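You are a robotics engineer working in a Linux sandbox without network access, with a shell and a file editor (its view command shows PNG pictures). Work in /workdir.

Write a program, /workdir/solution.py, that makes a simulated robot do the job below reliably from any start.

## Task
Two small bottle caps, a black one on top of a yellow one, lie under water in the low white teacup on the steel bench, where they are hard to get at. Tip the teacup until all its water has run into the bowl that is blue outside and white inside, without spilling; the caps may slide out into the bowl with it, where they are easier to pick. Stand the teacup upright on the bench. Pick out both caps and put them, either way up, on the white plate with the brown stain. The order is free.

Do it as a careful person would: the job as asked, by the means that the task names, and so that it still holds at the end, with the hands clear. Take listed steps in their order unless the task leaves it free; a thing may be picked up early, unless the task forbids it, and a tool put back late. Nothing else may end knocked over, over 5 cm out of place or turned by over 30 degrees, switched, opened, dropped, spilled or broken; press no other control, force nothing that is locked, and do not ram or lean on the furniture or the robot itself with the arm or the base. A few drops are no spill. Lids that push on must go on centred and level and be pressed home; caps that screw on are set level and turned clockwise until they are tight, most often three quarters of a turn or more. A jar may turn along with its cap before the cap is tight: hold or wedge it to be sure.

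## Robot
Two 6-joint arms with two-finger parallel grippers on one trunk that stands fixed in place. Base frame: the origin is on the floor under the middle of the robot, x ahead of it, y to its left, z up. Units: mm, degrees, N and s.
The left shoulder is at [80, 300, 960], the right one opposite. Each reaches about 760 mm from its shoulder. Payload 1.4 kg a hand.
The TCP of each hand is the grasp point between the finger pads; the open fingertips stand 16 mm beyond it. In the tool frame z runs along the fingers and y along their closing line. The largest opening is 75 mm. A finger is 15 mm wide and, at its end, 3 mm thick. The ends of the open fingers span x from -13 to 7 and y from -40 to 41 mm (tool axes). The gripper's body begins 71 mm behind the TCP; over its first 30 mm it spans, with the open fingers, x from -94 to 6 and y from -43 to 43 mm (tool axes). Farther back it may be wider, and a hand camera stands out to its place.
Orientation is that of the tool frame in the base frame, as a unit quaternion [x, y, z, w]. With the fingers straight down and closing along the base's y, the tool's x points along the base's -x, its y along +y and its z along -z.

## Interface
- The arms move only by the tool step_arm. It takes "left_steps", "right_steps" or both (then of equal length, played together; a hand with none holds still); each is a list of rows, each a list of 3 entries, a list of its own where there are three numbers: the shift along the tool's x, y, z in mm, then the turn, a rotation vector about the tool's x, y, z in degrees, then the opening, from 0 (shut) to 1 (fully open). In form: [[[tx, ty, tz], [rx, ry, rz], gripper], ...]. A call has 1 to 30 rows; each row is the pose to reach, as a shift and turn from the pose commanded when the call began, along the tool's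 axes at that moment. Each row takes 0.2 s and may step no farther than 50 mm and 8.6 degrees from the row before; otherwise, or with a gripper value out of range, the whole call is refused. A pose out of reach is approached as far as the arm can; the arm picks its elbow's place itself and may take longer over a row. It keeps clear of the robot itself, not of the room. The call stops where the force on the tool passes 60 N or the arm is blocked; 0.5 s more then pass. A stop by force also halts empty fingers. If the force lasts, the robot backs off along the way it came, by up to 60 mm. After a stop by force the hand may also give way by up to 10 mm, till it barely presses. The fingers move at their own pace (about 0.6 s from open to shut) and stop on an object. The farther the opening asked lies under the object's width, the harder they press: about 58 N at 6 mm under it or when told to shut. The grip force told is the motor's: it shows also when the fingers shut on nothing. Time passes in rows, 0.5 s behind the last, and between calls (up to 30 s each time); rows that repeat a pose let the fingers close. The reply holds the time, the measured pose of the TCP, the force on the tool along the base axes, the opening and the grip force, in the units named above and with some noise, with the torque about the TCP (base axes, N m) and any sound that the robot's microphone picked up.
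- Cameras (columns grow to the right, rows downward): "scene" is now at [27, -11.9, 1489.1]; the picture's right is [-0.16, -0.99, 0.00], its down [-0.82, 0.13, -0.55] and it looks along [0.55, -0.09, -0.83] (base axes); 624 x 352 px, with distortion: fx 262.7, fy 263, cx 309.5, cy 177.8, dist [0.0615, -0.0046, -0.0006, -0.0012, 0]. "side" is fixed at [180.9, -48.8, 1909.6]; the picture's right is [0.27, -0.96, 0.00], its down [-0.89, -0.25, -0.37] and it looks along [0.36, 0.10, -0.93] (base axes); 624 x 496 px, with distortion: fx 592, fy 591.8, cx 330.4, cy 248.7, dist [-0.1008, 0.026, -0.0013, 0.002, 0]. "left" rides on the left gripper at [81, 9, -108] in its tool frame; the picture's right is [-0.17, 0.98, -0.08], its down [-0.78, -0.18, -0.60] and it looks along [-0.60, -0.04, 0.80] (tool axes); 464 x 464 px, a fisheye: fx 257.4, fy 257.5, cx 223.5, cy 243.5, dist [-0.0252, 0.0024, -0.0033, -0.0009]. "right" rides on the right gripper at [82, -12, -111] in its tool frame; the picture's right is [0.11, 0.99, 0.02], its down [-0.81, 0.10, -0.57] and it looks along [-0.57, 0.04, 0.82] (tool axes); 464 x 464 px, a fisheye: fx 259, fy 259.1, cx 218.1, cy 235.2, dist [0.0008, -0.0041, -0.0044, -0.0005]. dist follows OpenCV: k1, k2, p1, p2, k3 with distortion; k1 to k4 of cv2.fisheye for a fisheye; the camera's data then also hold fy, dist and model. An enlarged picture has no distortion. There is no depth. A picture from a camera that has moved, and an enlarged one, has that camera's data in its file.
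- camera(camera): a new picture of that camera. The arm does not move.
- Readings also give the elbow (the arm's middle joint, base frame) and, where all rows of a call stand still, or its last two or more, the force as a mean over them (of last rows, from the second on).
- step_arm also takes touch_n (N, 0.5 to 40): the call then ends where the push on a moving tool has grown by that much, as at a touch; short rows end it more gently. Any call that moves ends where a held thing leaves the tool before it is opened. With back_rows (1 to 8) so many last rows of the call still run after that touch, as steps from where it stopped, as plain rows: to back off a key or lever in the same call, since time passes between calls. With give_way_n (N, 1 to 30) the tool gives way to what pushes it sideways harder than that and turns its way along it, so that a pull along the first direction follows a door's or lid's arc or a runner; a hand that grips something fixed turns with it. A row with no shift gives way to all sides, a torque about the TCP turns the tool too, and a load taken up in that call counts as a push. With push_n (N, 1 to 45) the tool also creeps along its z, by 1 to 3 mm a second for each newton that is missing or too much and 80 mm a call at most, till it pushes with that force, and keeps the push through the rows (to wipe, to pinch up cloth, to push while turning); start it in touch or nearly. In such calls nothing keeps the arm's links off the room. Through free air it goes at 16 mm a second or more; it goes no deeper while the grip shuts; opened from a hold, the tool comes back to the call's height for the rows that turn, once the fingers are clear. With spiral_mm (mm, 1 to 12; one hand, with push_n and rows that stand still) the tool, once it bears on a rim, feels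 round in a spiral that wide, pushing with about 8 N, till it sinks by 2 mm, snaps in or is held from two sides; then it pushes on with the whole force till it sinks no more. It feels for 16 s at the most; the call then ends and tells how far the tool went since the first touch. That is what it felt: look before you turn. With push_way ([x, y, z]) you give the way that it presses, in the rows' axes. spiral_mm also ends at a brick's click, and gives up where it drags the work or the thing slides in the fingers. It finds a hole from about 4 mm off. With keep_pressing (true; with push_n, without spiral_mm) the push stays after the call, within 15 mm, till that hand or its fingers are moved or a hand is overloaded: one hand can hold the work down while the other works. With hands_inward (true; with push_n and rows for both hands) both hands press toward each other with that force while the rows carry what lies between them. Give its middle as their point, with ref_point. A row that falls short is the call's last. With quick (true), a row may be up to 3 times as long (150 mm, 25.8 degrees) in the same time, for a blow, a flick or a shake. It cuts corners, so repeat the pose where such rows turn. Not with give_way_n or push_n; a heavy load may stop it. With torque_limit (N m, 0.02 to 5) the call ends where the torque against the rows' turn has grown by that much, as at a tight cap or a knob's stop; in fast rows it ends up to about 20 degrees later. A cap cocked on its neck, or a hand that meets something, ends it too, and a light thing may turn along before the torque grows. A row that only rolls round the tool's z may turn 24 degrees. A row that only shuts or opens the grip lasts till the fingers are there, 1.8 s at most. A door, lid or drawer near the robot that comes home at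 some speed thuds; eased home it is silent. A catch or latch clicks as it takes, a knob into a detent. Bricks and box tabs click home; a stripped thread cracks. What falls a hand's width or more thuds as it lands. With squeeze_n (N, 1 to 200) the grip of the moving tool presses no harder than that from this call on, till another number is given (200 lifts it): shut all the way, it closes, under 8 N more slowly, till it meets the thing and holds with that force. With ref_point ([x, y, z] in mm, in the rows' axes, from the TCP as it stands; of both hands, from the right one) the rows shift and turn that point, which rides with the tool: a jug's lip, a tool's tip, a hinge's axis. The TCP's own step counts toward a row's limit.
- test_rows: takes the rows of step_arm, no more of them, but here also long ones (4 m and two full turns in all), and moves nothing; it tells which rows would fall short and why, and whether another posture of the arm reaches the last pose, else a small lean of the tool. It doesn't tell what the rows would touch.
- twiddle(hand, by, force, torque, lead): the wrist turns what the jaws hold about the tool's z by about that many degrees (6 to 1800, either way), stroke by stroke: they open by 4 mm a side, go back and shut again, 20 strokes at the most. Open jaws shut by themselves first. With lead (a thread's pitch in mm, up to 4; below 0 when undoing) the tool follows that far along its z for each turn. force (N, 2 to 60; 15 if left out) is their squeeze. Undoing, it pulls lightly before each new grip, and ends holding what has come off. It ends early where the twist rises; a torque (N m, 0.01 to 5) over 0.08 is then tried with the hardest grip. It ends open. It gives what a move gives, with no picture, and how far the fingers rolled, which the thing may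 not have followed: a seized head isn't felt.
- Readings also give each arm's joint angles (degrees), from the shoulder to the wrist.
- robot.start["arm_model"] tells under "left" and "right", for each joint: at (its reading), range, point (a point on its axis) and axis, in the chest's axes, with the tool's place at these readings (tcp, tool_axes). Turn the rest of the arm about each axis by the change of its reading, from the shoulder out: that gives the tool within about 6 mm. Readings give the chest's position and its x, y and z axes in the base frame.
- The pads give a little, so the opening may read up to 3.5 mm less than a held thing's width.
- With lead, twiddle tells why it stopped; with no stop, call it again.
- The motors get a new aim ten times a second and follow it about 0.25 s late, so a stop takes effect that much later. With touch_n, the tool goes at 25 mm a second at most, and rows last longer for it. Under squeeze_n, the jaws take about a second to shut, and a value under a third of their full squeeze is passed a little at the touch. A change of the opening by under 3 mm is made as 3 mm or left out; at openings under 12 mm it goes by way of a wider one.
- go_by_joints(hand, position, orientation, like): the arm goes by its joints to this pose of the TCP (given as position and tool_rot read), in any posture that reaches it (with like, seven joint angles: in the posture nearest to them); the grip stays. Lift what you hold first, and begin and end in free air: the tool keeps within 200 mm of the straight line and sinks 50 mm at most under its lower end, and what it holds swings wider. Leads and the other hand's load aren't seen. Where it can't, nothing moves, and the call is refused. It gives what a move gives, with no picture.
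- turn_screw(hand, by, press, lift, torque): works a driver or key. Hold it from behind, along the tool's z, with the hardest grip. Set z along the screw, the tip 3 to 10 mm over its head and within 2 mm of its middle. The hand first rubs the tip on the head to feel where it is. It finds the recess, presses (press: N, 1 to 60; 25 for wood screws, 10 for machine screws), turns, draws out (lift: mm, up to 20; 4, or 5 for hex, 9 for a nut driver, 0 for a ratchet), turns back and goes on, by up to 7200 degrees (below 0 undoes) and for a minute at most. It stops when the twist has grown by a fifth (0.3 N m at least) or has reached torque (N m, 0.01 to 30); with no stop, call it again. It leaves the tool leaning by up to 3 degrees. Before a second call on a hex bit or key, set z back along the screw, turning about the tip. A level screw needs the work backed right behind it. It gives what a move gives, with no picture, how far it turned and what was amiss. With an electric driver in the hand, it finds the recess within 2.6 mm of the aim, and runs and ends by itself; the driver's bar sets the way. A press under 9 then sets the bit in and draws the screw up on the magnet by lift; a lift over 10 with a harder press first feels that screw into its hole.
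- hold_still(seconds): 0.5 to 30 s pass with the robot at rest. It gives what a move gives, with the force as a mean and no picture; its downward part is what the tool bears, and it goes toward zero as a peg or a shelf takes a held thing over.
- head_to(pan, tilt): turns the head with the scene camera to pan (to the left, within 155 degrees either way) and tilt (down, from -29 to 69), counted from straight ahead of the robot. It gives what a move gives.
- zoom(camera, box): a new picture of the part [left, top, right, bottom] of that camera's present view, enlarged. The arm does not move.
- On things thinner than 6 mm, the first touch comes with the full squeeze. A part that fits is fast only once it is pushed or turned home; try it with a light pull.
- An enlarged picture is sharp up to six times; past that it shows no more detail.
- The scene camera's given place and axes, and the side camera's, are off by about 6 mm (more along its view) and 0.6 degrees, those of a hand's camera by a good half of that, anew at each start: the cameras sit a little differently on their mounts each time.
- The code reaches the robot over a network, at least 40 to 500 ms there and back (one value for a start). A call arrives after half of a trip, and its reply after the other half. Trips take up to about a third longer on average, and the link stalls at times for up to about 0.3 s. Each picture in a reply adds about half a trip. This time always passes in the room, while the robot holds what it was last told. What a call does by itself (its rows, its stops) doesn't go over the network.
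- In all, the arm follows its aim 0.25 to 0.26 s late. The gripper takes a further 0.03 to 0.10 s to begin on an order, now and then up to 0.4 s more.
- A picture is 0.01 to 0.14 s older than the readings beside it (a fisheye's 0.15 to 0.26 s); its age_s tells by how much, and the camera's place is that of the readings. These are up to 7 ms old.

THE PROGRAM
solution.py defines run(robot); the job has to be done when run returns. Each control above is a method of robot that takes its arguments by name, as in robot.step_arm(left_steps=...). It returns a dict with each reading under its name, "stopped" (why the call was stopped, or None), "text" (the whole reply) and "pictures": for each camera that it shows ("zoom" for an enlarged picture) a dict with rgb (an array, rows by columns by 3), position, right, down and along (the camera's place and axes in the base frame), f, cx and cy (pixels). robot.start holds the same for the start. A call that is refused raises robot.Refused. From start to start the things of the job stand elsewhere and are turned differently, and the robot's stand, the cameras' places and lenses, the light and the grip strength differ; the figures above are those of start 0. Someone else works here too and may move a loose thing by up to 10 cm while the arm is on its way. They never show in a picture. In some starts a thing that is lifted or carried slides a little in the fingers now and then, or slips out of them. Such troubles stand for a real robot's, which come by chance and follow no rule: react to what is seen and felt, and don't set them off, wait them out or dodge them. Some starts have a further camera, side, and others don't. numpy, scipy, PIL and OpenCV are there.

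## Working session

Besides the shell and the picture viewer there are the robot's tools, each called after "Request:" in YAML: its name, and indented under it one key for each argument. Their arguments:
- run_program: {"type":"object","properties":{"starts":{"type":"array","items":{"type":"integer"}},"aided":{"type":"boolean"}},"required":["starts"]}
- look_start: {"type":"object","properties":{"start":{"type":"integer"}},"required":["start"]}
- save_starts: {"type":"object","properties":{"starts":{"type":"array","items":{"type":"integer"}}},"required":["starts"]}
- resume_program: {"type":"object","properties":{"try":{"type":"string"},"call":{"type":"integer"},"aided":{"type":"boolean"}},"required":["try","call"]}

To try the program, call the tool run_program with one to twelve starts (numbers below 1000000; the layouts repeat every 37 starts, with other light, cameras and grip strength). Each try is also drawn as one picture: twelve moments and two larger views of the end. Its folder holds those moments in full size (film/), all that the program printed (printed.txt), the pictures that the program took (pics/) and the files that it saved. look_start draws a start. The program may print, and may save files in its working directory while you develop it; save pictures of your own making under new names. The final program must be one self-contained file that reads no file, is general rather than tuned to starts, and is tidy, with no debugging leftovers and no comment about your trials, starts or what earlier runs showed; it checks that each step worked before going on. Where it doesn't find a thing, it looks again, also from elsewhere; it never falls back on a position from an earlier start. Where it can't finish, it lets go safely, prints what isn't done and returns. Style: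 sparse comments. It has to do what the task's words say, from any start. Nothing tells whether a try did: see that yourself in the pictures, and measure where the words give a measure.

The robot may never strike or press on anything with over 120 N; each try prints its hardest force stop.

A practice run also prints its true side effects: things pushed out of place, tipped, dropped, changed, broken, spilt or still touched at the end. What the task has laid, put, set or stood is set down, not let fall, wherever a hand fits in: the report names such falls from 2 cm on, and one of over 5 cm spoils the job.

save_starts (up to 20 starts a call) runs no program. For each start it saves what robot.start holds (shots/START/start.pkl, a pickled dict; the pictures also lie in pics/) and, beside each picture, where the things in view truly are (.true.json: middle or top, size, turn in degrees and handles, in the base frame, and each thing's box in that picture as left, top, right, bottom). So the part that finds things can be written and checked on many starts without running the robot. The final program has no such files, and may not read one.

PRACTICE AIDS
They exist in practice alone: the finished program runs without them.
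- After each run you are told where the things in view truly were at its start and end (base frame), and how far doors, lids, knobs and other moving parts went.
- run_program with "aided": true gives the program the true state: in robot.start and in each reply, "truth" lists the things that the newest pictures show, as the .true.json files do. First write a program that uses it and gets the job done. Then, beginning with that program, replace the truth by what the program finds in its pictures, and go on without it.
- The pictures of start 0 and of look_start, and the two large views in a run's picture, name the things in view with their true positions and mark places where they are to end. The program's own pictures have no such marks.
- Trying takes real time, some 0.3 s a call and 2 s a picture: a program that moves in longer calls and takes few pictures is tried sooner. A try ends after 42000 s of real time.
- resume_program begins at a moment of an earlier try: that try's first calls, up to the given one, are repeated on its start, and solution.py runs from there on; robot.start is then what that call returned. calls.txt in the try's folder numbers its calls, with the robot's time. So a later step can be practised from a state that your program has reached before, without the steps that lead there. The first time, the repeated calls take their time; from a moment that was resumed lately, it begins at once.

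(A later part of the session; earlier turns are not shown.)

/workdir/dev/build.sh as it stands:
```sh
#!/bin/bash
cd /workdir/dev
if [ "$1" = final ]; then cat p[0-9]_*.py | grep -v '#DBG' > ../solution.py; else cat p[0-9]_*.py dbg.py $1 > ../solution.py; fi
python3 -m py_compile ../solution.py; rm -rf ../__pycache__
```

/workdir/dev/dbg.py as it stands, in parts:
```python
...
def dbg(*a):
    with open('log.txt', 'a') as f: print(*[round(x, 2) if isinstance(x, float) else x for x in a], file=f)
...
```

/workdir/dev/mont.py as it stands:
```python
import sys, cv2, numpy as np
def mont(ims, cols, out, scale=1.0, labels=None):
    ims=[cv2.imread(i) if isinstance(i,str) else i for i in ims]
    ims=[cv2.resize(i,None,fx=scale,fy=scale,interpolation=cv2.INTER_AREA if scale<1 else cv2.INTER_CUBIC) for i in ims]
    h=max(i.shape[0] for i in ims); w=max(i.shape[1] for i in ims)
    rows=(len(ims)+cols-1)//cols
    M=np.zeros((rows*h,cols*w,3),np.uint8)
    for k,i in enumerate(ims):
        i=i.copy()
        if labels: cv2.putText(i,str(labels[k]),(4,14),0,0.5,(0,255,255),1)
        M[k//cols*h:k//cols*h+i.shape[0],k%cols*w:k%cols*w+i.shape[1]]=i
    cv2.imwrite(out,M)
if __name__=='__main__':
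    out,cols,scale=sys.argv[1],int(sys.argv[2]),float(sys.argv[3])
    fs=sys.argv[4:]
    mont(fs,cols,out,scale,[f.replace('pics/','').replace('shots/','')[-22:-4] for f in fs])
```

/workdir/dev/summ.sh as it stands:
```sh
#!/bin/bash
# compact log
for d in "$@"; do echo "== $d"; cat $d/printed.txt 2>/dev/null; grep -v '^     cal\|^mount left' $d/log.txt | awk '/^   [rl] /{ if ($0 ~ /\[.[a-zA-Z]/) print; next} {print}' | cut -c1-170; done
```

View /tmp/m.png

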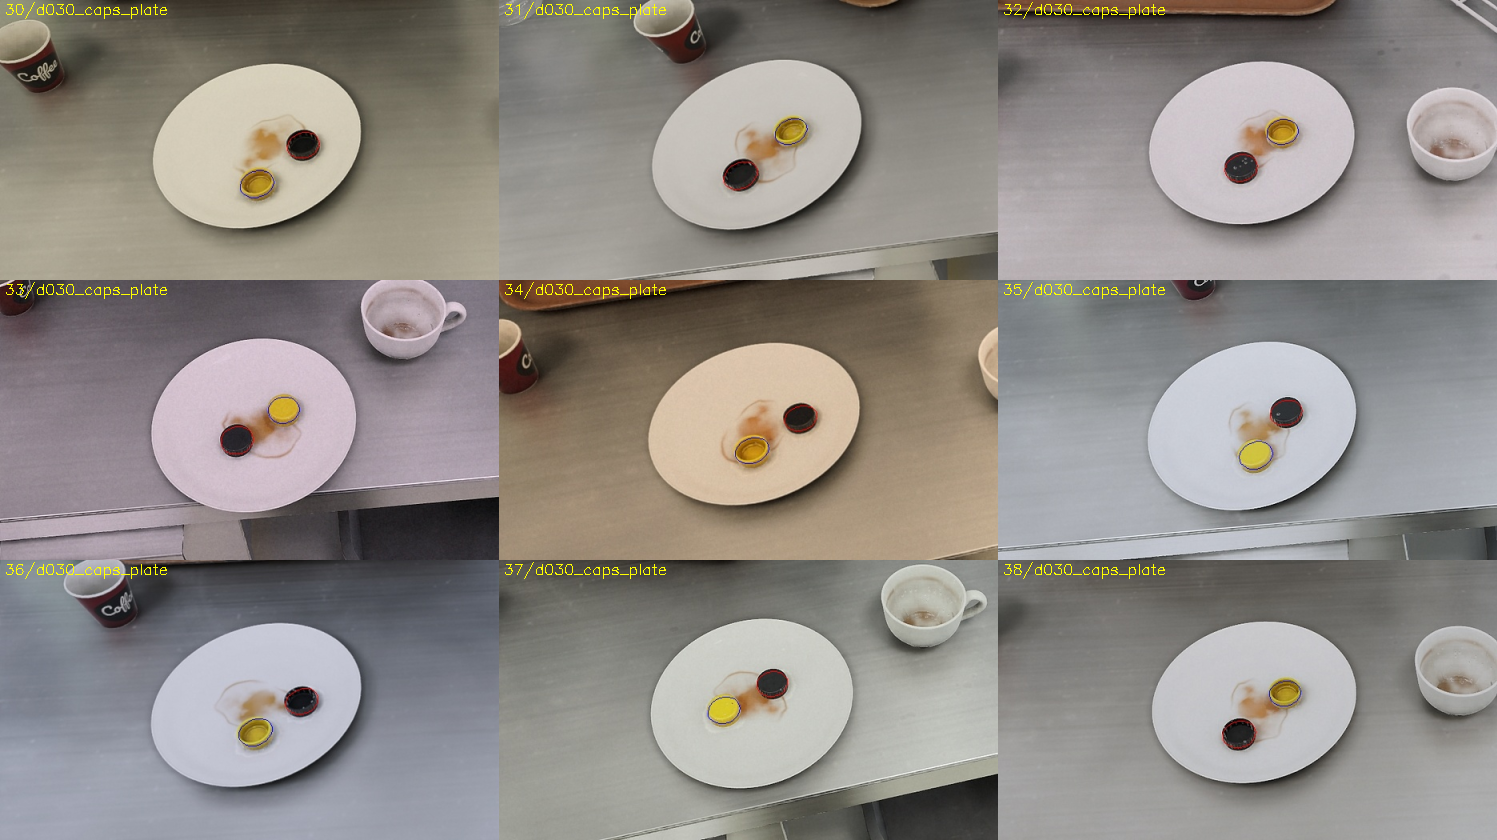

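View /workdir/runs/023_start133/film.png

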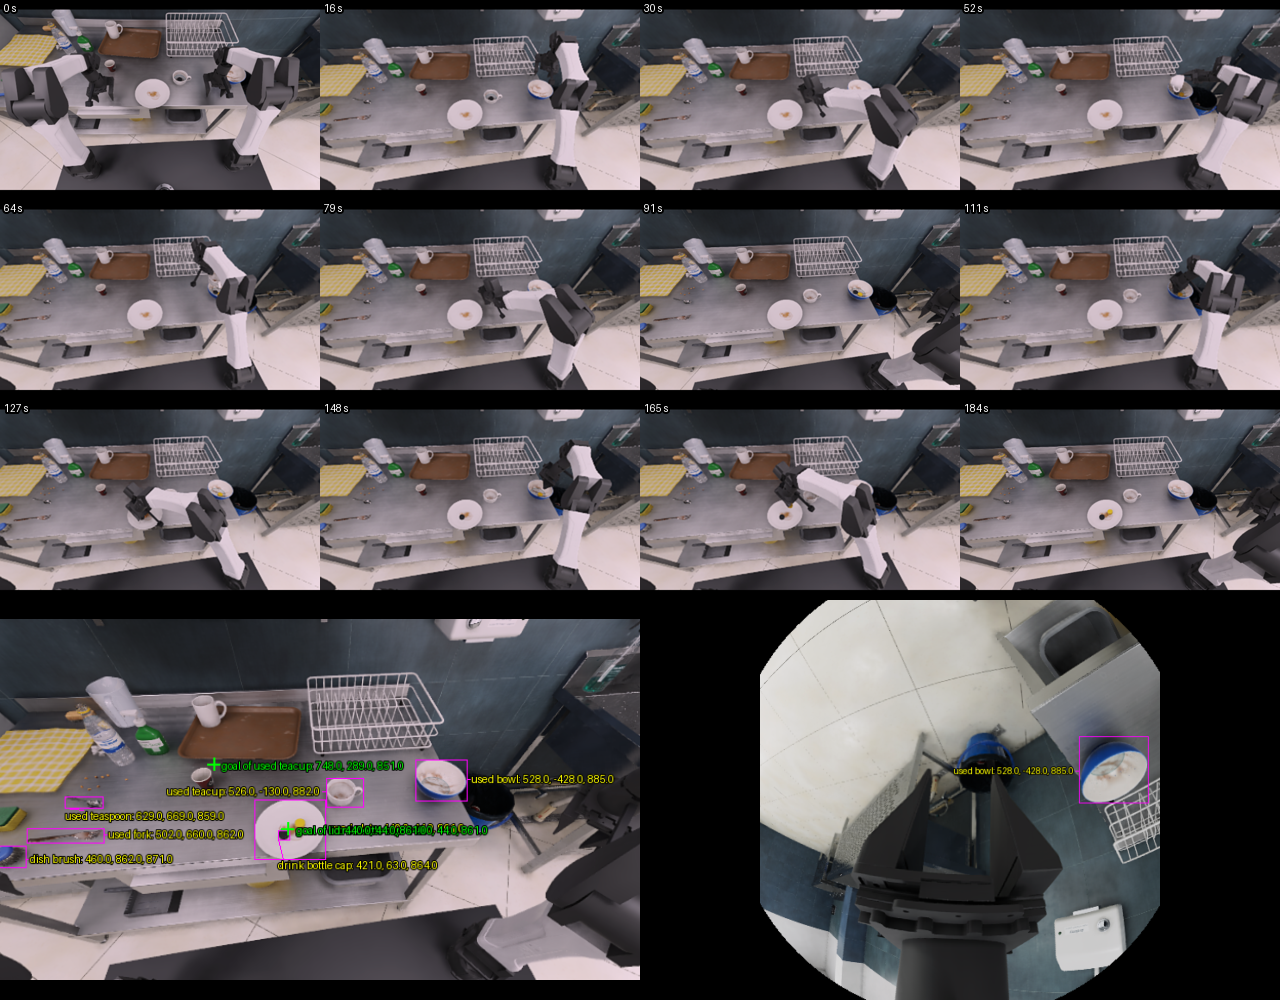

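```bash
cd /workdir && bash dev/summ.sh runs/023_start137 | cut -c1-150; grep -h '^plan\|^water' runs/023_*/log.txt | paste - -
```

```text
== runs/023_start137
mount right 0.8 [ 1.8 -1.1 -2.3]
1 spot plate 1.0 [449.5  69.8 876.8] d  tilt [0. 0.]
2 spot bowl 0.97 [ 530.9 -374.8  925.5] d  tilt [0. 0.]
3 spot teacup 0.97 [ 519.2 -113.5  921. ] d  tilt [0. 0.]
4 sight bowl 1.0 [ 544.9 -377.2  929.3] d [13.3 -1.9  4.6] tilt [-2.5 -0.7]
5 sight teacup 0.98 [ 520.7 -111.3  917.5] d [-0.4  2.5 -1.3] tilt [-0.5 -1. ]
plan [27.  1. 52.] -19.03 [-102. -108.] 120.0
6 sight bowl 1.0 [ 529.6 -381.2  920.7] d [-2.5 -5.6 -4.1] tilt [-0.1 -0. ]
7 sight bowl 0.96 [ 530.8 -376.4  922.5] d [ 0.3  3.  -0.1] tilt [-0.3  0.4]
8 spot plate 1.0 [449.4  69.8 876.9] d [-0.   0.   0.1] tilt [0. 0.]
9 spot plate 1.0 [449.5  69.8 876.8] d [ 0.  -0.   0.1] tilt [0. 0.]
10 spot bowl 0.98 [ 530.8 -374.8  925.6] d [-0.2  1.3  2.5] tilt [0. 0.]
11 spot teacup 0.97 [ 518.7 -112.5  920.5] d [-2.5  0.3  2.7] tilt [0. 0.]
water 0.0
12 caps plate
13 sight bowl 0.98 [ 532.7 -374.3  927.1] d [1.2 1.1 2.3] tilt [0.4 0.2]
14 caps bowl black [ -7. -13.] full 0.62 cov 0.00; yellow [ -5.  -32.5] full 0.61 cov 0.00;
pick black 12.4 [-60.   27.5   0.   50.    5.    0.    9.7]
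15 sight bowl 0.99 [ 529.9 -373.2  922.9] d [-2.6  1.5 -3.6] tilt [-0.9  0.2]
16 caps hover black [ -7.  -11.5] full 0.68 cov 0.01;
moved [0.  1.5 0. ] shift [-2.2  0.9 -3.2]
lay [ -0.4   0.  -27.   28.    0.    0.7   0. ]
17 sight plate 0.96 [449.1  72.7 878.8] d [-0.4  2.9  2.1] tilt [ 1.5 -0.6]
lay [-0.4  0.  27.  28.   0.   0.7  0. ]
18 spot plate 1.0 [449.4  69.8 876.9] d [ 0.2 -2.2 -1.4] tilt [0. 0.]
19 spot bowl 0.98 [ 530.7 -374.8  925.6] d [ 0.4 -1.1  2.3] tilt [0. 0.]
20 spot teacup 0.97 [ 518.9 -112.6  920.3] d [-1.3  0.3  1.5] tilt [0. 0.]
21 caps plate yellow [-9.5 29. ] full 0.97 cov 0.00;
22 sight bowl 1.0 [ 532.8 -375.3  926.1] d [ 1.3 -0.   1.3] tilt [0.8 0.1]
23 caps bowl black [-13.   16.4] full 0.93 cov 0.00;
pick black 9.51 [-40.   22.5   0.   50.    0.    2.4  99. ]
24 sight bowl 0.94 [ 531.4 -373.9  922.8] d [-1.3  1.5 -3.1] tilt [-0.5  0.6]
25 caps hover black [-14.6  14.4] full 0.87 cov 0.00;
moved [-1.6 -2.   0. ] shift [-1.2  1.3 -2.8]
lay [ -0.5   0.  -27.   22.    0.    0.6   0. ]
26 sight plate 0.94 [449.5  72.3 878.9] d [-0.   2.5  2.1] tilt [ 1.3 -0.5]
lay [ -0.5   0.  -27.   22.    0.    0.6   0. ]
27 spot plate 1.0 [449.5  69.8 876.8] d [ 0.  -2.  -1.7] tilt [0. 0.]
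28 spot bowl 0.99 [ 530.3 -374.2  925.6] d [-1.1 -0.1  2.5] tilt [0. 0.]
29 spot teacup 0.97 [ 518.8 -112.5  920.4] d [-1.4  0.3  1.6] tilt [0. 0.]
30 caps plate yellow [-9.5 29. ] full 0.96 cov 0.00; black [ 15.1 -19.5] full 0.94 cov 0.00;
plan [26.9  1.  52. ] -26.07 [-102. -102.] 120.0	water 0.0
plan [30.8  1.  52. ] -15.21 [-102. -102.] 120.0	water 0.0
plan [26.2  1.  52. ] -19.81 [-108. -108.] 120.0	water 0.0
plan [25.4  1.  52. ] -20.55 [-108. -108.] 120.0	water 0.0
plan [30.3  1.  52. ] -22.68 [-84. -90.] 120.0	water 0.0
plan [20.3  1.  52. ] -32.66 [-102. -108.] 120.0	water 0.0
plan [29.6  1.  52. ] -16.45 [-102. -102.] 120.0	water 0.0
plan [27.  1. 52.] -19.03 [-102. -108.] 120.0	water 0.0
plan [26.5  1.  52. ] -19.49 [-108. -108.] 120.0	water 0.0
```

```bash
cd /workdir && python3 dev/mont.py /tmp/m.png 3 0.9 runs/023_start137/d014*.jpg runs/023_start137/d016*.jpg runs/023_start137/d017*.jpg
```

```text
(no output)
```

View /tmp/m.png

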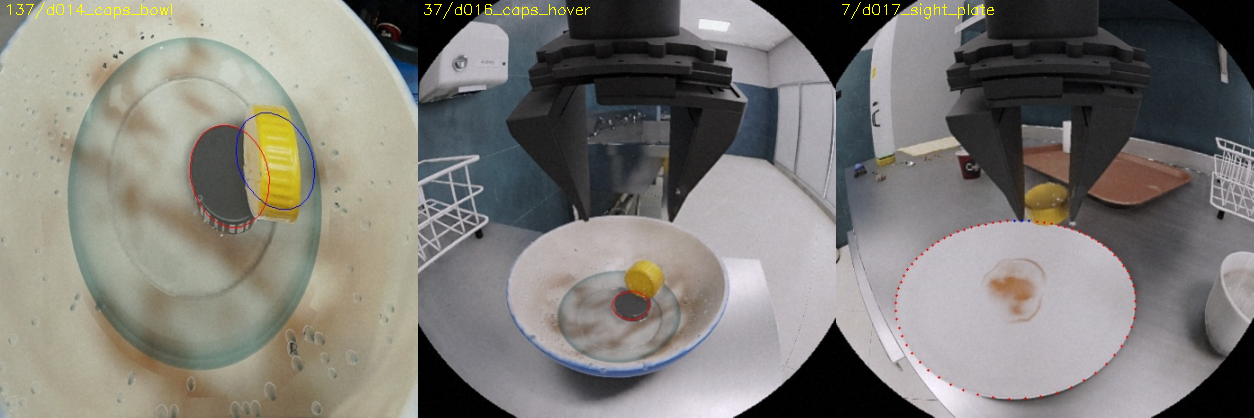

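```bash
cd /workdir/dev && cat > exp.py <<'E'

_run = run
class _Drop:
    def __init__(s, r):
        s.r = r; s.left = 2; s.rng = np.random.default_rng(int(abs(r.start['right_position'][0] * 10))); s.gap = 75; s.cool = 0
    def __getattr__(s, k): return getattr(s.r, k)
    def step_arm(s, **kw):
        rows = kw.get('right_steps')
        if rows and s.left and 20 < s.gap < 34 and rows[0][2] == 0 and np.hypot(*rows[-1][0][:2]) > 200:
            s.cool += 1
            if s.cool % 2:
                s.left -= 1
                k = int(len(rows) * s.rng.uniform(0.3, 0.7))
                rows = [list(r) for r in rows]
                for r in rows[k:k + 3]: r[2] = 0.7
                kw['right_steps'] = rows
                dbg('INJECT drop at row', k, 'of', len(rows))
        reply = s.r.step_arm(**kw); s.gap = reply['right_finger_gap']
        return reply
def run(robot):
    _run(_Drop(robot))
E
./build.sh exp.py
```

```text
(no output)
```

Request:
run_program:
  starts: [139,140,141,142]
  aided: true

```text
start 139: the program ran to its end; ended at 401 s after 226 calls; force stops 0; side effects: none; picture: runs/024_start139/film.png
truly, at the start (base frame, mm): used teacup middle [545.0, -112.0, 884.0], turned -85.0 degrees; used bowl middle [621.0, -345.0, 887.0], turned -172.0 degrees; steel bench top top [715.0, 338.0, 853.0], turned -85.0 degrees; drink bottle cap middle [544.0, -100.0, 879.0], turned -85.0 degrees; used plate middle [574.0, 171.0, 863.0], turned -54.0 degrees; used paper cup middle [597.0, 368.0, 883.0], turned -79.0 degrees; steel bench drawer middle [546.0, 322.0, 712.0], slid to 0.0 (shut 0.0, open 605.0); used fork middle [421.0, 672.0, 864.0], turned -85.0 degrees; bread crumb middle [563.0, 635.0, 857.0], turned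 11.0 degrees; used teaspoon middle [497.0, 733.0, 861.0], turned -93.0 degrees
truly, at the end (base frame, mm): used teacup middle [570.0, -91.0, 884.0], turned -55.0 degrees; used bowl middle [628.0, -344.0, 887.0], turned -173.0 degrees; steel bench top top [715.0, 338.0, 853.0], turned -85.0 degrees; drink bottle cap middle [571.0, 135.0, 866.0], turned -25.0 degrees; used plate middle [573.0, 174.0, 863.0], turned -55.0 degrees; lid middle [694.0, 67.0, 860.0], turned 167.0 degrees; used fork middle [421.0, 672.0, 864.0], turned -85.0 degrees; used teaspoon middle [497.0, 733.0, 861.0], turned -93.0 degrees; dish brush middle [353.0, 867.0, 873.0], turned -85.0 degrees; bread crumb middle [563.0, 635.0, 857.0], turned 11.0 degrees; used paper cup middle [597.0, 368.0, 883.0], turned -79.0 degrees
truly, parts that move: steel bench drawer slides from 0 (shut) to 605 (open) mm: 0 at the start, 0 to 0 on the way, 0 at the end; dryer start button slides from 0 (shut) to 4 (open) mm: -0 at the start, -0 to -0 on the way, -0 at the end
Not finished (the yellow cap cannot be reached): the yellow cap is not on the plate.

start 140: the program ran to its end; ended at 277 s after 165 calls; force stops 0; side effects: none; picture: runs/024_start140/film.png
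truly, at the start (base frame, mm): used teacup middle [560.0, -64.0, 889.0], turned -86.0 degrees; used bowl middle [515.0, -307.0, 892.0], turned -60.0 degrees; steel bench top top [739.0, 382.0, 858.0], turned -86.0 degrees; drink bottle cap middle [559.0, -52.0, 884.0], turned -86.0 degrees; used plate middle [542.0, 225.0, 868.0], turned -81.0 degrees; steel bench drawer middle [570.0, 370.0, 717.0], slid to 0.0 (shut 0.0, open 605.0); used paper cup middle [682.0, 478.0, 888.0], turned -110.0 degrees; used fork middle [453.0, 722.0, 869.0], turned -86.0 degrees
truly, at the end (base frame, mm): 
truly, parts that move: steel bench drawer slides from 0 (shut) to 605 (open) mm: 0 at the start, 0 to 0 on the way, 0 at the end
Not finished (the yellow cap cannot be reached): the yellow cap is not on the plate.

start 141: the program ran to its end; ended at 272 s after 156 calls; force stops 0; side effects: none; picture: runs/024_start141/film.png
truly, at the start (base frame, mm): used teacup middle [495.0, -200.0, 877.0], turned -89.0 degrees; used bowl middle [505.0, -373.0, 880.0], turned 114.0 degrees; steel bench top top [699.0, 235.0, 846.0], turned -89.0 degrees; drink bottle cap middle [495.0, -188.0, 872.0], turned -89.0 degrees; used plate middle [605.0, 115.0, 856.0], turned -107.0 degrees; steel bench drawer middle [529.0, 232.0, 705.0], slid to 0.0 (shut 0.0, open 605.0); used paper cup middle [643.0, 347.0, 876.0], turned -29.0 degrees; used fork middle [432.0, 591.0, 857.0], turned -89.0 degrees; used teaspoon middle [502.0, 592.0, 853.0], turned -89.0 degrees; bread crumb middle [606.0, 554.0, 850.0], turned 35.0 degrees; bread crumb middle [610.0, 616.0, 849.0], turned -54.0 degrees; bread crumb middle [663.0, 599.0, 850.0], turned 69.0 degrees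; bread crumb middle [623.0, 644.0, 850.0], turned 38.0 degrees; pump bottle of dish soap middle [784.0, 457.0, 915.0], turned -89.0 degrees; pump bottle of dish soap pump middle [784.0, 466.0, 1005.0], slid to -0.0 (shut 0.0, open 13.0); bread crumb middle [661.0, 649.0, 850.0], turned 80.0 degrees
truly, at the end (base frame, mm): used teacup middle [499.0, -202.0, 877.0], turned -89.0 degrees; used bowl middle [505.0, -373.0, 880.0], turned 114.0 degrees; steel bench top top [699.0, 235.0, 846.0], turned -89.0 degrees; drink bottle cap middle [609.0, 83.0, 858.0], turned 131.0 degrees; used plate middle [605.0, 115.0, 856.0], turned -107.0 degrees; lid middle [581.0, 130.0, 859.0], turned 161.0 degrees; used fork middle [432.0, 591.0, 857.0], turned -89.0 degrees; dish brush middle [378.0, 790.0, 866.0], turned -89.0 degrees; used teaspoon middle [502.0, 592.0, 853.0], turned -89.0 degrees; sponge middle [498.0, 792.0, 863.0]; bread crumb middle [606.0, 554.0, 850.0], turned 35.0 degrees; bread crumb middle [610.0, 616.0, 849.0], turned -54.0 degrees
truly, parts that move: steel bench drawer slides from 0 (shut) to 605 (open) mm: 0 at the start, 0 to 0 on the way, 0 at the end; pump bottle of dish soap pump slides from 0 (shut) to 13 (open) mm: -0 at the start, -0 to -0 on the way, -0 at the end

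start 142: the program ran to its end; ended at 267 s after 119 calls; force stops 0; side effects: none; picture: runs/024_start142/film.png
truly, at the start (base frame, mm): used teacup middle [489.0, -106.0, 883.0], turned -83.0 degrees; used bowl middle [552.0, -358.0, 886.0], turned -64.0 degrees; steel bench top top [649.0, 348.0, 852.0], turned -83.0 degrees; drink bottle cap middle [488.0, -94.0, 878.0], turned -83.0 degrees; used plate middle [524.0, 167.0, 862.0], turned -160.0 degrees; used paper cup middle [533.0, 412.0, 882.0], turned -94.0 degrees; steel bench drawer middle [481.0, 328.0, 711.0], slid to 0.0 (shut 0.0, open 605.0); used fork middle [348.0, 675.0, 863.0], turned -83.0 degrees; water bottle middle [605.0, 603.0, 959.0], turned 151.0 degrees; used teaspoon middle [453.0, 695.0, 859.0], turned -120.0 degrees; return tray middle [809.0, 292.0, 863.0], turned -61.0 degrees; pump bottle of dish soap middle [712.0, 577.0, 921.0], turned -83.0 degrees; bread crumb middle [535.0, 697.0, 856.0], turned -17.0 degrees; used mug middle [810.0, 447.0, 904.0], turned -41.0 degrees; bread crumb middle [522.0, 718.0, 855.0], turned -48.0 degrees; pump bottle of dish soap pump middle [711.0, 587.0, 1011.0], slid to -0.0 (shut 0.0, open 13.0)
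truly, at the end (base frame, mm): used teacup middle [492.0, -106.0, 883.0], turned -80.0 degrees; used bowl middle [552.0, -358.0, 886.0], turned -64.0 degrees; steel bench top top [649.0, 348.0, 852.0], turned -83.0 degrees; drink bottle cap middle [518.0, 127.0, 864.0], turned -66.0 degrees; used plate middle [524.0, 168.0, 862.0], turned -161.0 degrees; lid middle [554.0, -64.0, 859.0], turned -133.0 degrees; used fork middle [348.0, 675.0, 863.0], turned -83.0 degrees; used teaspoon middle [453.0, 695.0, 859.0], turned -120.0 degrees; used paper cup middle [533.0, 412.0, 882.0], turned -94.0 degrees; water bottle middle [605.0, 603.0, 959.0], turned 151.0 degrees; bread crumb middle [535.0, 697.0, 856.0], turned -17.0 degrees; bread crumb middle [522.0, 718.0, 855.0], turned -48.0 degrees; bread crumb middle [538.0, 723.0, 855.0], turned 39.0 degrees; bread crumb middle [533.0, 747.0, 856.0], turned 44.0 degrees; bread crumb middle [577.0, 706.0, 856.0], turned 74.0 degrees; bread crumb middle [576.0, 726.0, 855.0], turned -3.0 degrees
truly, parts that move: steel bench drawer slides from 0 (shut) to 605 (open) mm: 0 at the start, 0 to 0 on the way, 0 at the end; pump bottle of dish soap pump slides from 0 (shut) to 13 (open) mm: -0 at the start, -0 to -0 on the way, -0 at the end
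Not finished (a cap is not to be seen): the yellow cap is not on the plate.
```

```bash
cd /workdir && for s in 139 140 142; do bash dev/summ.sh runs/024_start$s | sed -n '1p;/^water/,$p' | grep -v 'spot\|^lay\|^moved' | cut -c1-140; done
```

```text
== runs/024_start139
water 0.06
9 sight teacup 0.97 [ 554.8 -106.6  917.7] d [ 3.1 -2.2 -2.2] tilt [ 0.8 -0.3]
plan [36.7  1.  52. ] -23.29 [-90. -90.] 120.0
10 sight bowl 0.97 [ 616.9 -366.8  927.5] d [ 1.5 -4.5  1.5] tilt [0.5 1.5]
11 sight bowl 0.96 [ 616.7 -362.6  926.7] d [-0.3  2.7 -0.3] tilt [0.4 1.4]
water 0.0
16 caps plate
17 sight bowl 1.0 [ 613.3 -349.   928.1] d [-2.1 13.2  2.2] tilt [1.9 1.4]
18 caps bowl yellow [-9.4 -2.4] full 1.03 cov 0.00; black [6.9 3.1] full 0.50 cov 0.15;
pick yellow 8.4 [10.  27.5  0.  50.   5.   0.   8.6]
19 sight bowl 0.98 [ 615.  -360.1  928. ] d [ 1.5 -9.2  0.3] tilt [0.1 0.1]
20 caps hover yellow [-1.3 -0.6] full 0.99 cov 0.00;
TRUE dri [ 8.  4. 14.] 0; lid [-9. -1. 22.] 33; pad [-10.3  -1.5  20. ]
INJECT drop at row 11 of 29
   r 158.6 [529 147 958] e [ 2.2 -0.4  2.8] r0.4 F [4 3 1] q [33 34 91  1] g 0.0 24.4 ['heard: thud']
TRUE dri [  56. -507.   15.] 0; lid [ 120. -268.    7.] 180; pad [-37.8   0.3  97.3]
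24 caps plate
25 sight bowl 1.0 [ 615.  -363.2  925.2] d [-0.4 -1.  -0.7] tilt [ 0.2 -0.8]
26 caps bowl black [ 9.  10.5] full 0.96 cov 0.00;
pick black 6.08 [50.  37.5  0.  50.   0.   0.2 99. ]
27 sight bowl 0.85 [ 616.9 -359.8  928.9] d [1.8 3.2 3.5] tilt [-0.9 -1.3]
28 caps hover black [7. 5.] full 0.73 cov 0.00;
TRUE dri [10.  9. 15.] 2; lid [ 72. 247.   7.] 180; pad [16.1  8.1 28.8]
32 caps plate
33 sight bowl 1.0 [ 615.5 -362.6  924.8] d [-1.1 -1.3 -1.1] tilt [ 0.  -0.2]
34 caps bowl black [ 8.5 10.8] full 0.98 cov 0.00;
pick black 6.34 [50.  37.5  0.  50.   0.   0.4 99. ]
35 sight bowl 0.85 [ 617.2 -358.6  927. ] d [1.5 3.8 2. ] tilt [-0.5 -1. ]
36 caps hover black [6.5 5.8] full 0.77 cov 0.00;
TRUE dri [-2. 17. 24.] 90; lid [ 71. 247.   7.] 180; pad [ 6.8  9.5 16.6]
   r 224.1 [ 622 -355  935] e [ 1.2 -1.2  1.8] r0.8 F [-1  0  0] q [ 36  60  58 -48] g 0.0 0.7 ['stopped in row 10 (right hand): the held th
40 caps plate
41 sight bowl 1.0 [ 623.4 -356.9  926.9] d [0.6 5.1 1. ] tilt [0.4 1.9]
42 caps bowl black [-12.6 -13.6] full 0.92 cov 0.00;
pick black 12.59 [30.  25.  -7.  50.   0.   2.2 99. ]
43 sight bowl 0.96 [ 624.9 -362.7  924.4] d [ 1.6 -4.9 -2.6] tilt [-0.2  0.2]
44 caps hover black [-9.6 -8.6] full 0.81 cov 0.00;
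TRUE dri [-15. -11.  22.] 180; lid [ 66. 247.   7.] 180; pad [-12.5 -12.1  20.9]
45 sight plate 0.97 [579.2 151.8 879. ] d [ 3.9 -0.8  1.1] tilt [ 0.7 -0.7]
TRUE dri [ -8. -43.  21.] 156; lid [ 119. -268.    7.] 180; pad [ -5.3 -40.6  18.5]
49 caps plate black [ -6.  -39.5] full 0.97 cov 0.00;
50 sight bowl 1.0 [ 624.  -360.2  922.2] d [ 1.3  1.7 -3.7] tilt [-0.7  2.5]
51 caps bowl
52 caps teacup
53 caps wide
54 caps wide
55 caps wide
56 caps wide
57 caps wide
58 caps wide yellow [ 689.4 -119.4] full 1.04 cov 0.00;
59 caps bench yellow [ 692.5 -120.9] full 0.98 cov 0.00;
pick yellow 27.1 [10.  47.5 -7.  50.   0.   5.  99. ]
60 caps hover yellow [ 690.4 -111.7] full 1.07 cov 0.00;
INJECT drop at row 11 of 21
   r 334.6 [539 160 958] e [-0.9  0.5 -2.2] r0.2 F [-5 -5 -1] q [ 33  30  92 -27] g 22.5 0.1 ['heard: thud']
61 sight plate 0.95 [575.3 154.9 877.7] d [ 0.6 -0.8 -0.3] tilt [ 0.9 -0.8]
65 caps plate black [ -6. -39.] full 0.97 cov 0.00;
66 sight bowl 1.0 [ 621.6 -362.7  925.3] d [-1.1 -0.9 -0.7] tilt [-0.1 -0.1]
67 caps bowl
68 caps teacup
69 caps wide
70 caps wide
71 caps wide yellow [279.8 132. ] full 0.41 cov 0.00;
72 caps bench
73 caps wide yellow [696.3  50. ] full 1.13 cov 0.00;
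74 caps bench yellow [690.6  48.2] full 1.01 cov 0.00;
pick yellow inf [-100.   10.    0.   39.    0.    0.   99.]
Traceback (most recent call last):
  File "solution.py", line 1223, in run
    step()
    ~~~~^^
  File "solution.py", line 1201, in work
    self.move_caps()
    ~~~~~~~~~~~~~~^^
  File "solution.py", line 1188, in move_caps
    cap = self.pick_cap(caps)
  File "solution.py", line 1017, in pick_cap
    raise Trouble('the %s cap cannot be reached' % cap.colour)
<run_path>.Trouble: the yellow cap cannot be reached

== runs/024_start140
water 0.0
12 caps plate
13 sight bowl 1.0 [ 498.3 -309.1  927.6] d [0.1 2.9 0.6] tilt [ 1.2 -0.8]
14 caps bowl yellow [  3.6 -11.5] full 0.80 cov 0.00;
pick yellow 4.9 [-60.   27.5   0.   50.    0.    0.   99. ]
15 sight bowl 0.96 [ 497.3 -310.4  923.9] d [-1.1 -0.2 -3.2] tilt [0.1 1.6]
16 caps hover yellow [  2.3 -14.4] full 0.73 cov 0.00;
TRUE dri [-16.  11.  16.] 1; lid [  4. -12.  15.] 0; pad [  0.5 -12.7  18.4]
INJECT drop at row 10 of 30
   r 112.5 [479 207 959] e [-0.5  0.7  0.5] r0.3 F [-5 -6 -1] q [37 26 92  1] g 0.0 0.1 ['heard: thud']
TRUE dri [ -40. -519.   16.] 1; lid [  39. -387.    7.] 0; pad [-40.5  -3.2  95.5]
20 caps plate
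21 sight bowl 1.0 [ 500.2 -309.7  928. ] d [0.7 1.6 1. ] tilt [ 1.  -0.5]
22 caps bowl black [-17.   15.6] full 1.11 cov 0.00;
pick black 11.34 [-40.   22.5   0.   44.    0.    1.8  99. ]
23 sight bowl 0.98 [ 497.6 -309.2  927. ] d [-2.6  0.9 -0.7] tilt [0.5 0.8]
24 caps hover black [-16.   13.1] full 0.84 cov 0.00;
TRUE dri [-15.  12.  16.] 1; lid [ 64. 144.   7.] 0; pad [-19.   14.8  18.9]
25 sight plate 1.0 [526.7 223.  885.7] d [1.3 4.7 6.8] tilt [-0.5 -0.9]
TRUE dri [-36.   1.  19.] 29; lid [  38. -388.    7.] 0; pad [-39.5  -3.   18.9]
29 caps plate black [-37.2  -0.4] full 0.99 cov 0.00;
30 sight bowl 1.0 [ 499.6 -310.3  927.3] d [0.2 1.  0.3] tilt [ 1.1 -0.7]
31 caps bowl
32 caps teacup
33 caps wide
34 caps wide
35 caps wide
36 caps wide
37 caps wide yellow [ 563.2 -170.5] full 0.75 cov 0.00;
38 caps bench yellow [ 563.7 -166. ] full 0.97 cov 0.00;
pick yellow 1.02 [ 0.  27.5  0.  50.   0.   0.7 99. ]
39 caps hover yellow [ 563.2 -166. ] full 0.99 cov 0.00;
TRUE dri [ -9. 534.  13.] 0; lid [ 64. 144.   7.] 0; pad [ 64.1 145.    9.5]
INJECT drop at row 15 of 22
   r 219.4 [521 172 959] e [-1.8 -0.1  0.4] r0.4 F [-10  -9  -4] q [34 28 88 -1] g 0.0 7.5 ['heard: thud']
43 caps plate black [-37.5   0. ] full 0.99 cov 0.00;
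44 sight bowl 1.0 [ 499.2 -310.5  928.8] d [-0.3  0.6  1.8] tilt [ 1.1 -0.5]
45 caps bowl
46 caps teacup
47 caps wide
48 caps wide
49 caps wide
50 caps wide
51 caps wide
52 caps wide
53 caps wide yellow [657.1 117.2] full 0.76 cov 0.00;
54 caps bench yellow [665.7 110.8] full 1.04 cov 0.00;
pick yellow inf [-100.   10.    0.   39.    0.    0.   99.]
Traceback (most recent call last):
  File "solution.py", line 1223, in run
    step()
    ~~~~^^
  File "solution.py", line 1201, in work
    self.move_caps()
    ~~~~~~~~~~~~~~^^
  File "solution.py", line 1188, in move_caps
    cap = self.pick_cap(caps)
  File "solution.py", line 1017, in pick_cap
    raise Trouble('the %s cap cannot be reached' % cap.colour)
<run_path>.Trouble: the yellow cap cannot be reached

== runs/024_start142
water 0.0
12 caps plate
13 sight bowl 0.98 [ 549.9 -344.4  926.3] d [0.9 0.5 1.4] tilt [ 1.7 -0.2]
14 caps bowl yellow [ -0.4 -15.4] full 0.71 cov 0.00;
pick yellow 6.5 [-80.   27.5   0.   50.    0.    0.   99. ]
15 sight bowl 0.99 [ 546.7 -343.9  922. ] d [-3.2  1.  -4.1] tilt [-0.3  0.6]
16 caps hover
TRUE dri [ -6. -13.  14.] 180; lid [ -6. -13.  30.] 109; pad [ -1.7 -16.9  16.7]
INJECT drop at row 16 of 30
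   r 136.1 [475 166 957] e [-1.3  0.5 -3.1] r0.4 F [8 9 3] q [37 42 92  2] g 0.0 25.4 ['heard: thud']
TRUE dri [  27. -538.   23.] 180; lid [  30. -231.    7.] 180; pad [-41.3  -1.9  90. ]
20 caps plate
21 sight bowl 0.98 [ 550.6 -344.9  926.7] d [1.3 0.1 1.8] tilt [ 1.4 -0.1]
22 caps bowl black [  1. -13.] full 0.98 cov 0.00;
pick black 5.7 [-70.   27.5   0.   50.    0.    0.   99. ]
23 sight bowl 1.0 [ 547.8 -344.5  922.8] d [-2.7  0.6 -3.7] tilt [-0.5  0.3]
24 caps hover black [ -1.4 -17.9] full 1.05 cov 0.00;
TRUE dri [ -1. -13.  23.] 180; pad [ -2.3 -13.7  19.2]
25 sight plate 1.0 [512.5 182.2 883.5] d [-8.1  7.7  6.6] tilt [-0.2 -0.8]
TRUE dri [ -6. -41.  19.] 170; pad [ -3.4 -41.1  12.1]
29 caps plate black [ -8. -42.] full 1.01 cov 0.00;
30 sight bowl 0.97 [ 550.2 -345.4  926.1] d [ 0.9 -0.3  1.2] tilt [ 1.8 -0.3]
31 caps bowl
32 caps teacup
33 caps wide
34 caps wide
35 caps wide
36 caps wide
37 caps wide
38 caps wide
39 caps wide
40 caps wide
Traceback (most recent call last):
  File "solution.py", line 1223, in run
    step()
    ~~~~^^
  File "solution.py", line 1201, in work
    self.move_caps()
    ~~~~~~~~~~~~~~^^
  File "solution.py", line 1186, in move_caps
    raise Trouble('a cap is not to be seen')
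<run_path>.Trouble: a cap is not to be seen
```

View /workdir/runs/024_start140/film.png

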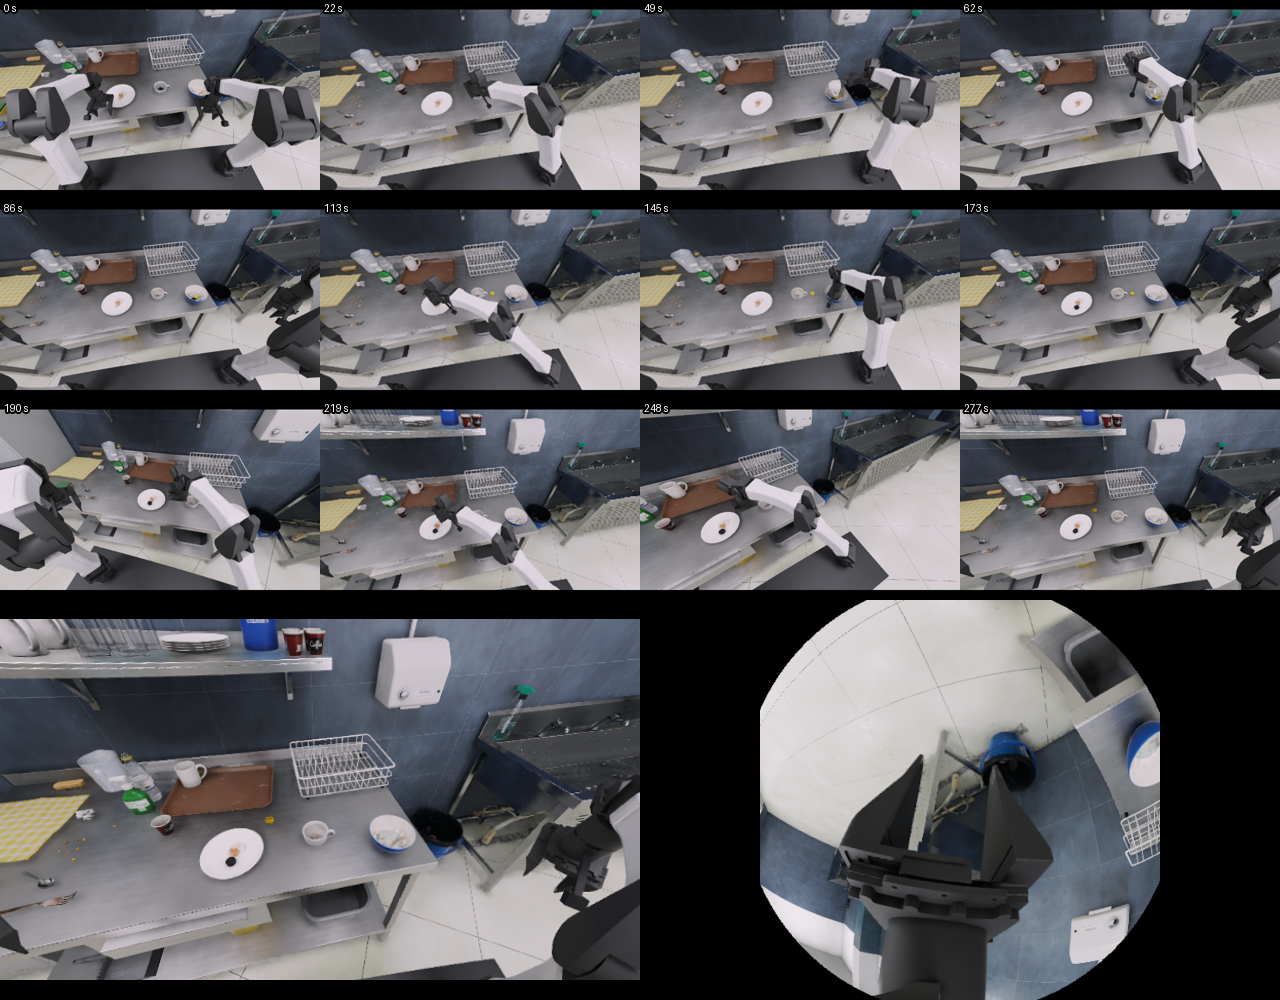

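```bash
cd /workdir && sed -n '1,/^water 0.0$/p' runs/024_start139/log.txt | grep -v '  cal\|mount' | cut -c1-150; python3 dev/mont.py /tmp/m.png 3 0.8 runs/024_start139/d00[35678]*.jpg runs/024_start139/d009*.jpg
```

```text
   r 4.2 [ 233 -521 1040] e [ 0.2 -1.  -0.5] r0.7 F [1 1 0] q [91 74 90  0] g 75.1 0.0 
   l 8.2 [ 233  521 1040] e [ 0.1 -2.2  1.4] r0.2 F [3 1 2] q [91 75 90  0] g 75.1 0.1 
1 spot plate 1.0 [575.4 152.6 877.9] d  tilt [0. 0.]
2 spot bowl 0.97 [ 615.2 -362.1  926.1] d  tilt [0. 0.]
3 spot teacup 0.97 [ 539.4 -114.7  923.2] d  tilt [0. 0.]
   r 16.8 [ 612 -278  995] e [-0.   3.3  0.3] r0.4 F [-11  -3  -4] q [ 35  67  96 -61] g 75.1 0.0 
4 sight bowl 1.0 [ 616.3 -339.9  916.3] d [ 0.9 22.3 -9.6] tilt [ 0.5 -0.6]
   r 20.2 [523 -80 977] e [ 1.  -0.1 -1.5] r0.6 F [-1  0 -1] q [96 12 94 -4] g 32.2 0.0 
5 sight teacup 0.98 [ 550.6 -122.6  914.3] d [ 8.3 -7.2 -5.6] tilt [ 1.6 -0.2]
   r 22.7 [526 -83 939] e [-1.5 -1.7 -5.3] r0.7 F [1 0 1] q [101   5  94  -3] g 32.2 0.0 
   r 25.1 [526 -83 905] e [ 0.1 -1.8 -2. ] r0.7 F [-1  1  2] q [104  -1  94  -3] g 32.2 0.0 
   r 27.0 [527 -84 904] e [0. 0. 0.] r0.0 F [-1  0  2] q [104  -1  94  -3] g 7.2 52.1 
   r 29.6 [526 -83 924] e [1.8 1.6 2.2] r0.3 F [ 0 -1 -5] q [101   2  94  -3] g 7.0 52.0 
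plan [26.  1. 52.] -34.03 [-90. -90.] 120.0
   r 35.8 [ 634 -274  996] e [-1.  -0.2  1.6] r0.6 F [-6 -1 -3] q [ 47  45 123  24] g 5.6 51.9 
   r 41.6 [526 -83 928] e [-2.  -0.2 -6.4] r1.2 F [0 0 0] q [101   3  94  -3] g 5.0 51.8 
   r 43.2 [526 -83 917] e [-0.6 -0.4 -4.2] r0.5 F [ 0 -1  0] q [102   1  95  -3] g 5.0 51.5 
   r 45.0 [526 -83 908] e [ 0.3 -0.1  2.2] r0.5 F [0 1 3] q [104  -1  95  -3] g 5.0 52.2 
   r 46.8 [527 -83 910] e [0. 0. 0.] r0.0 F [0 0 2] q [104  -2  95  -3] g 26.1 0.3 
   r 49.4 [527 -83 975] e [ 1.6 -0.3  4.2] r0.7 F [ 1  0 -2] q [95 11 95 -3] g 25.9 0.1 
   r 55.1 [ 233 -521 1040] e [0.1 4.1 1.7] r0.3 F [1 0 1] q [92 75 90  3] g 25.9 0.1 
6 spot plate 1.0 [575.5 152.6 877.8] d [ 0.1 -0.  -0.1] tilt [0. 0.]
7 spot bowl 0.97 [ 615.3 -362.2  926. ] d [-0.1 -0.8  0.6] tilt [0. 0.]
8 spot teacup 0.96 [ 549.4 -104.   922.5] d [ 4.2 14.1  4.6] tilt [0. 0.]
water 0.06
   r 63.1 [526 -73 977] e [ 1.2 -2.4 -4.3] r0.4 F [2 0 2] q [ 93  13  84 -11] g 32.0 0.0 
9 sight teacup 0.97 [ 554.8 -106.6  917.7] d [ 3.1 -2.2 -2.2] tilt [ 0.8 -0.3]
   r 65.5 [528 -75 940] e [2.  2.7 3.3] r1.0 F [ 0 -1  2] q [ 98   5  85 -11] g 32.0 0.2 
   r 68.3 [528 -75 906] e [ 1.4 -3.2  1.7] r0.5 F [-1  0  2] q [102  -1  85 -10] g 32.0 0.0 
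   r 69.9 [528 -75 906] e [ 0.3 -0.1  2.8] r0.1 F [-1 -3  0] q [102   0  84 -10] g 32.0 0.1 
   r 71.8 [528 -74 909] e [0. 0. 0.] r0.0 F [-4 -2 -1] q [102   0  84 -10] g 5.8 52.3 
   r 74.4 [528 -74 929] e [ 0.   3.1 -3.9] r0.7 F [ 2  0 -4] q [ 99   3  84 -10] g 5.8 51.8 
plan [36.7  1.  52. ] -23.29 [-90. -90.] 120.0
   r 80.7 [ 634 -274 1001] e [ 0.1 -0.4  0.8] r0.4 F [-8 -2 -5] q [ 44  47 123  25] g 5.6 51.6 
10 sight bowl 0.97 [ 616.9 -366.8  927.5] d [ 1.5 -4.5  1.5] tilt [0.5 1.5]
   r 84.1 [ 636 -279 1009] e [ 0.1 -1.2 -0.6] r0.3 F [-15  -2  -7] q [ 37  54 105  33] g 5.6 52.2 
   r 87.5 [ 636 -294 1024] e [ 1.  -0.5 -6. ] r0.6 F [ 4 -1  0] q [33 57 80 43] g 5.0 52.1 
   r 90.7 [ 636 -320 1021] e [-1.8 -0.6  0.8] r0.1 F [ 5 -1  0] q [41 49 55 53] g 4.9 52.1 
   r 94.1 [ 636 -353 1023] e [-1.6  1.6  6.5] r0.6 F [-1  2 -1] q [47 36 32 68] g 4.7 51.6 
   r 97.5 [ 636 -386 1012] e [ 0.3 -0.2  2.7] r0.2 F [-2  0  0] q [ 64 -12  16 108] g 4.7 51.7 
   r 105.9 [ 636 -277 1004] e [ 0.4  1.1 11.1] r1.5 F [3 0 0] q [ 42  48 124  24] g 4.7 52.6 
11 sight bowl 0.96 [ 616.7 -362.6  926.7] d [-0.3  2.7 -0.3] tilt [0.4 1.4]
12 spot plate 1.0 [575.6 152.8 877.7] d [ 0.2  0.2 -0.2] tilt [0. 0.]
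   r 114.0 [528 -74 933] e [-0.1  2.2 -2.2] r0.7 F [ 0 -1  1] q [ 99   4  84 -12] g 4.1 51.7 
   r 115.8 [528 -74 920] e [-0.2 -1.  -1.2] r0.3 F [2 1 1] q [101   1  85 -11] g 4.1 52.4 
   r 117.8 [528 -74 911] e [1.5 0.8 2.7] r0.7 F [-3 -1  2] q [102   0  84 -11] g 4.1 51.6 
   r 119.5 [529 -73 914] e [0. 0. 0.] r0.0 F [-2 -1  2] q [102   0  84 -11] g 26.3 0.2 
   r 122.2 [529 -73 979] e [ 0.   0.1 -4.4] r0.2 F [ 0 -1 -2] q [ 93  12  84 -11] g 26.3 0.0 
   r 127.8 [ 233 -521 1040] e [-2.1  1.2 -2.6] r0.3 F [-3  2 -4] q [92 74 90  3] g 26.3 0.1 
13 spot plate 1.0 [575.5 152.6 877.8] d [ 0.  -0.1 -0.1] tilt [0. 0.]
14 spot bowl 0.98 [ 615.3 -362.1  926. ] d [-1.2  0.4 -0.3] tilt [0. 0.]
15 spot teacup 0.95 [559.2 -96.4 922.3] d [5.9 9.1 3.6] tilt [0. 0.]
water 0.0
```

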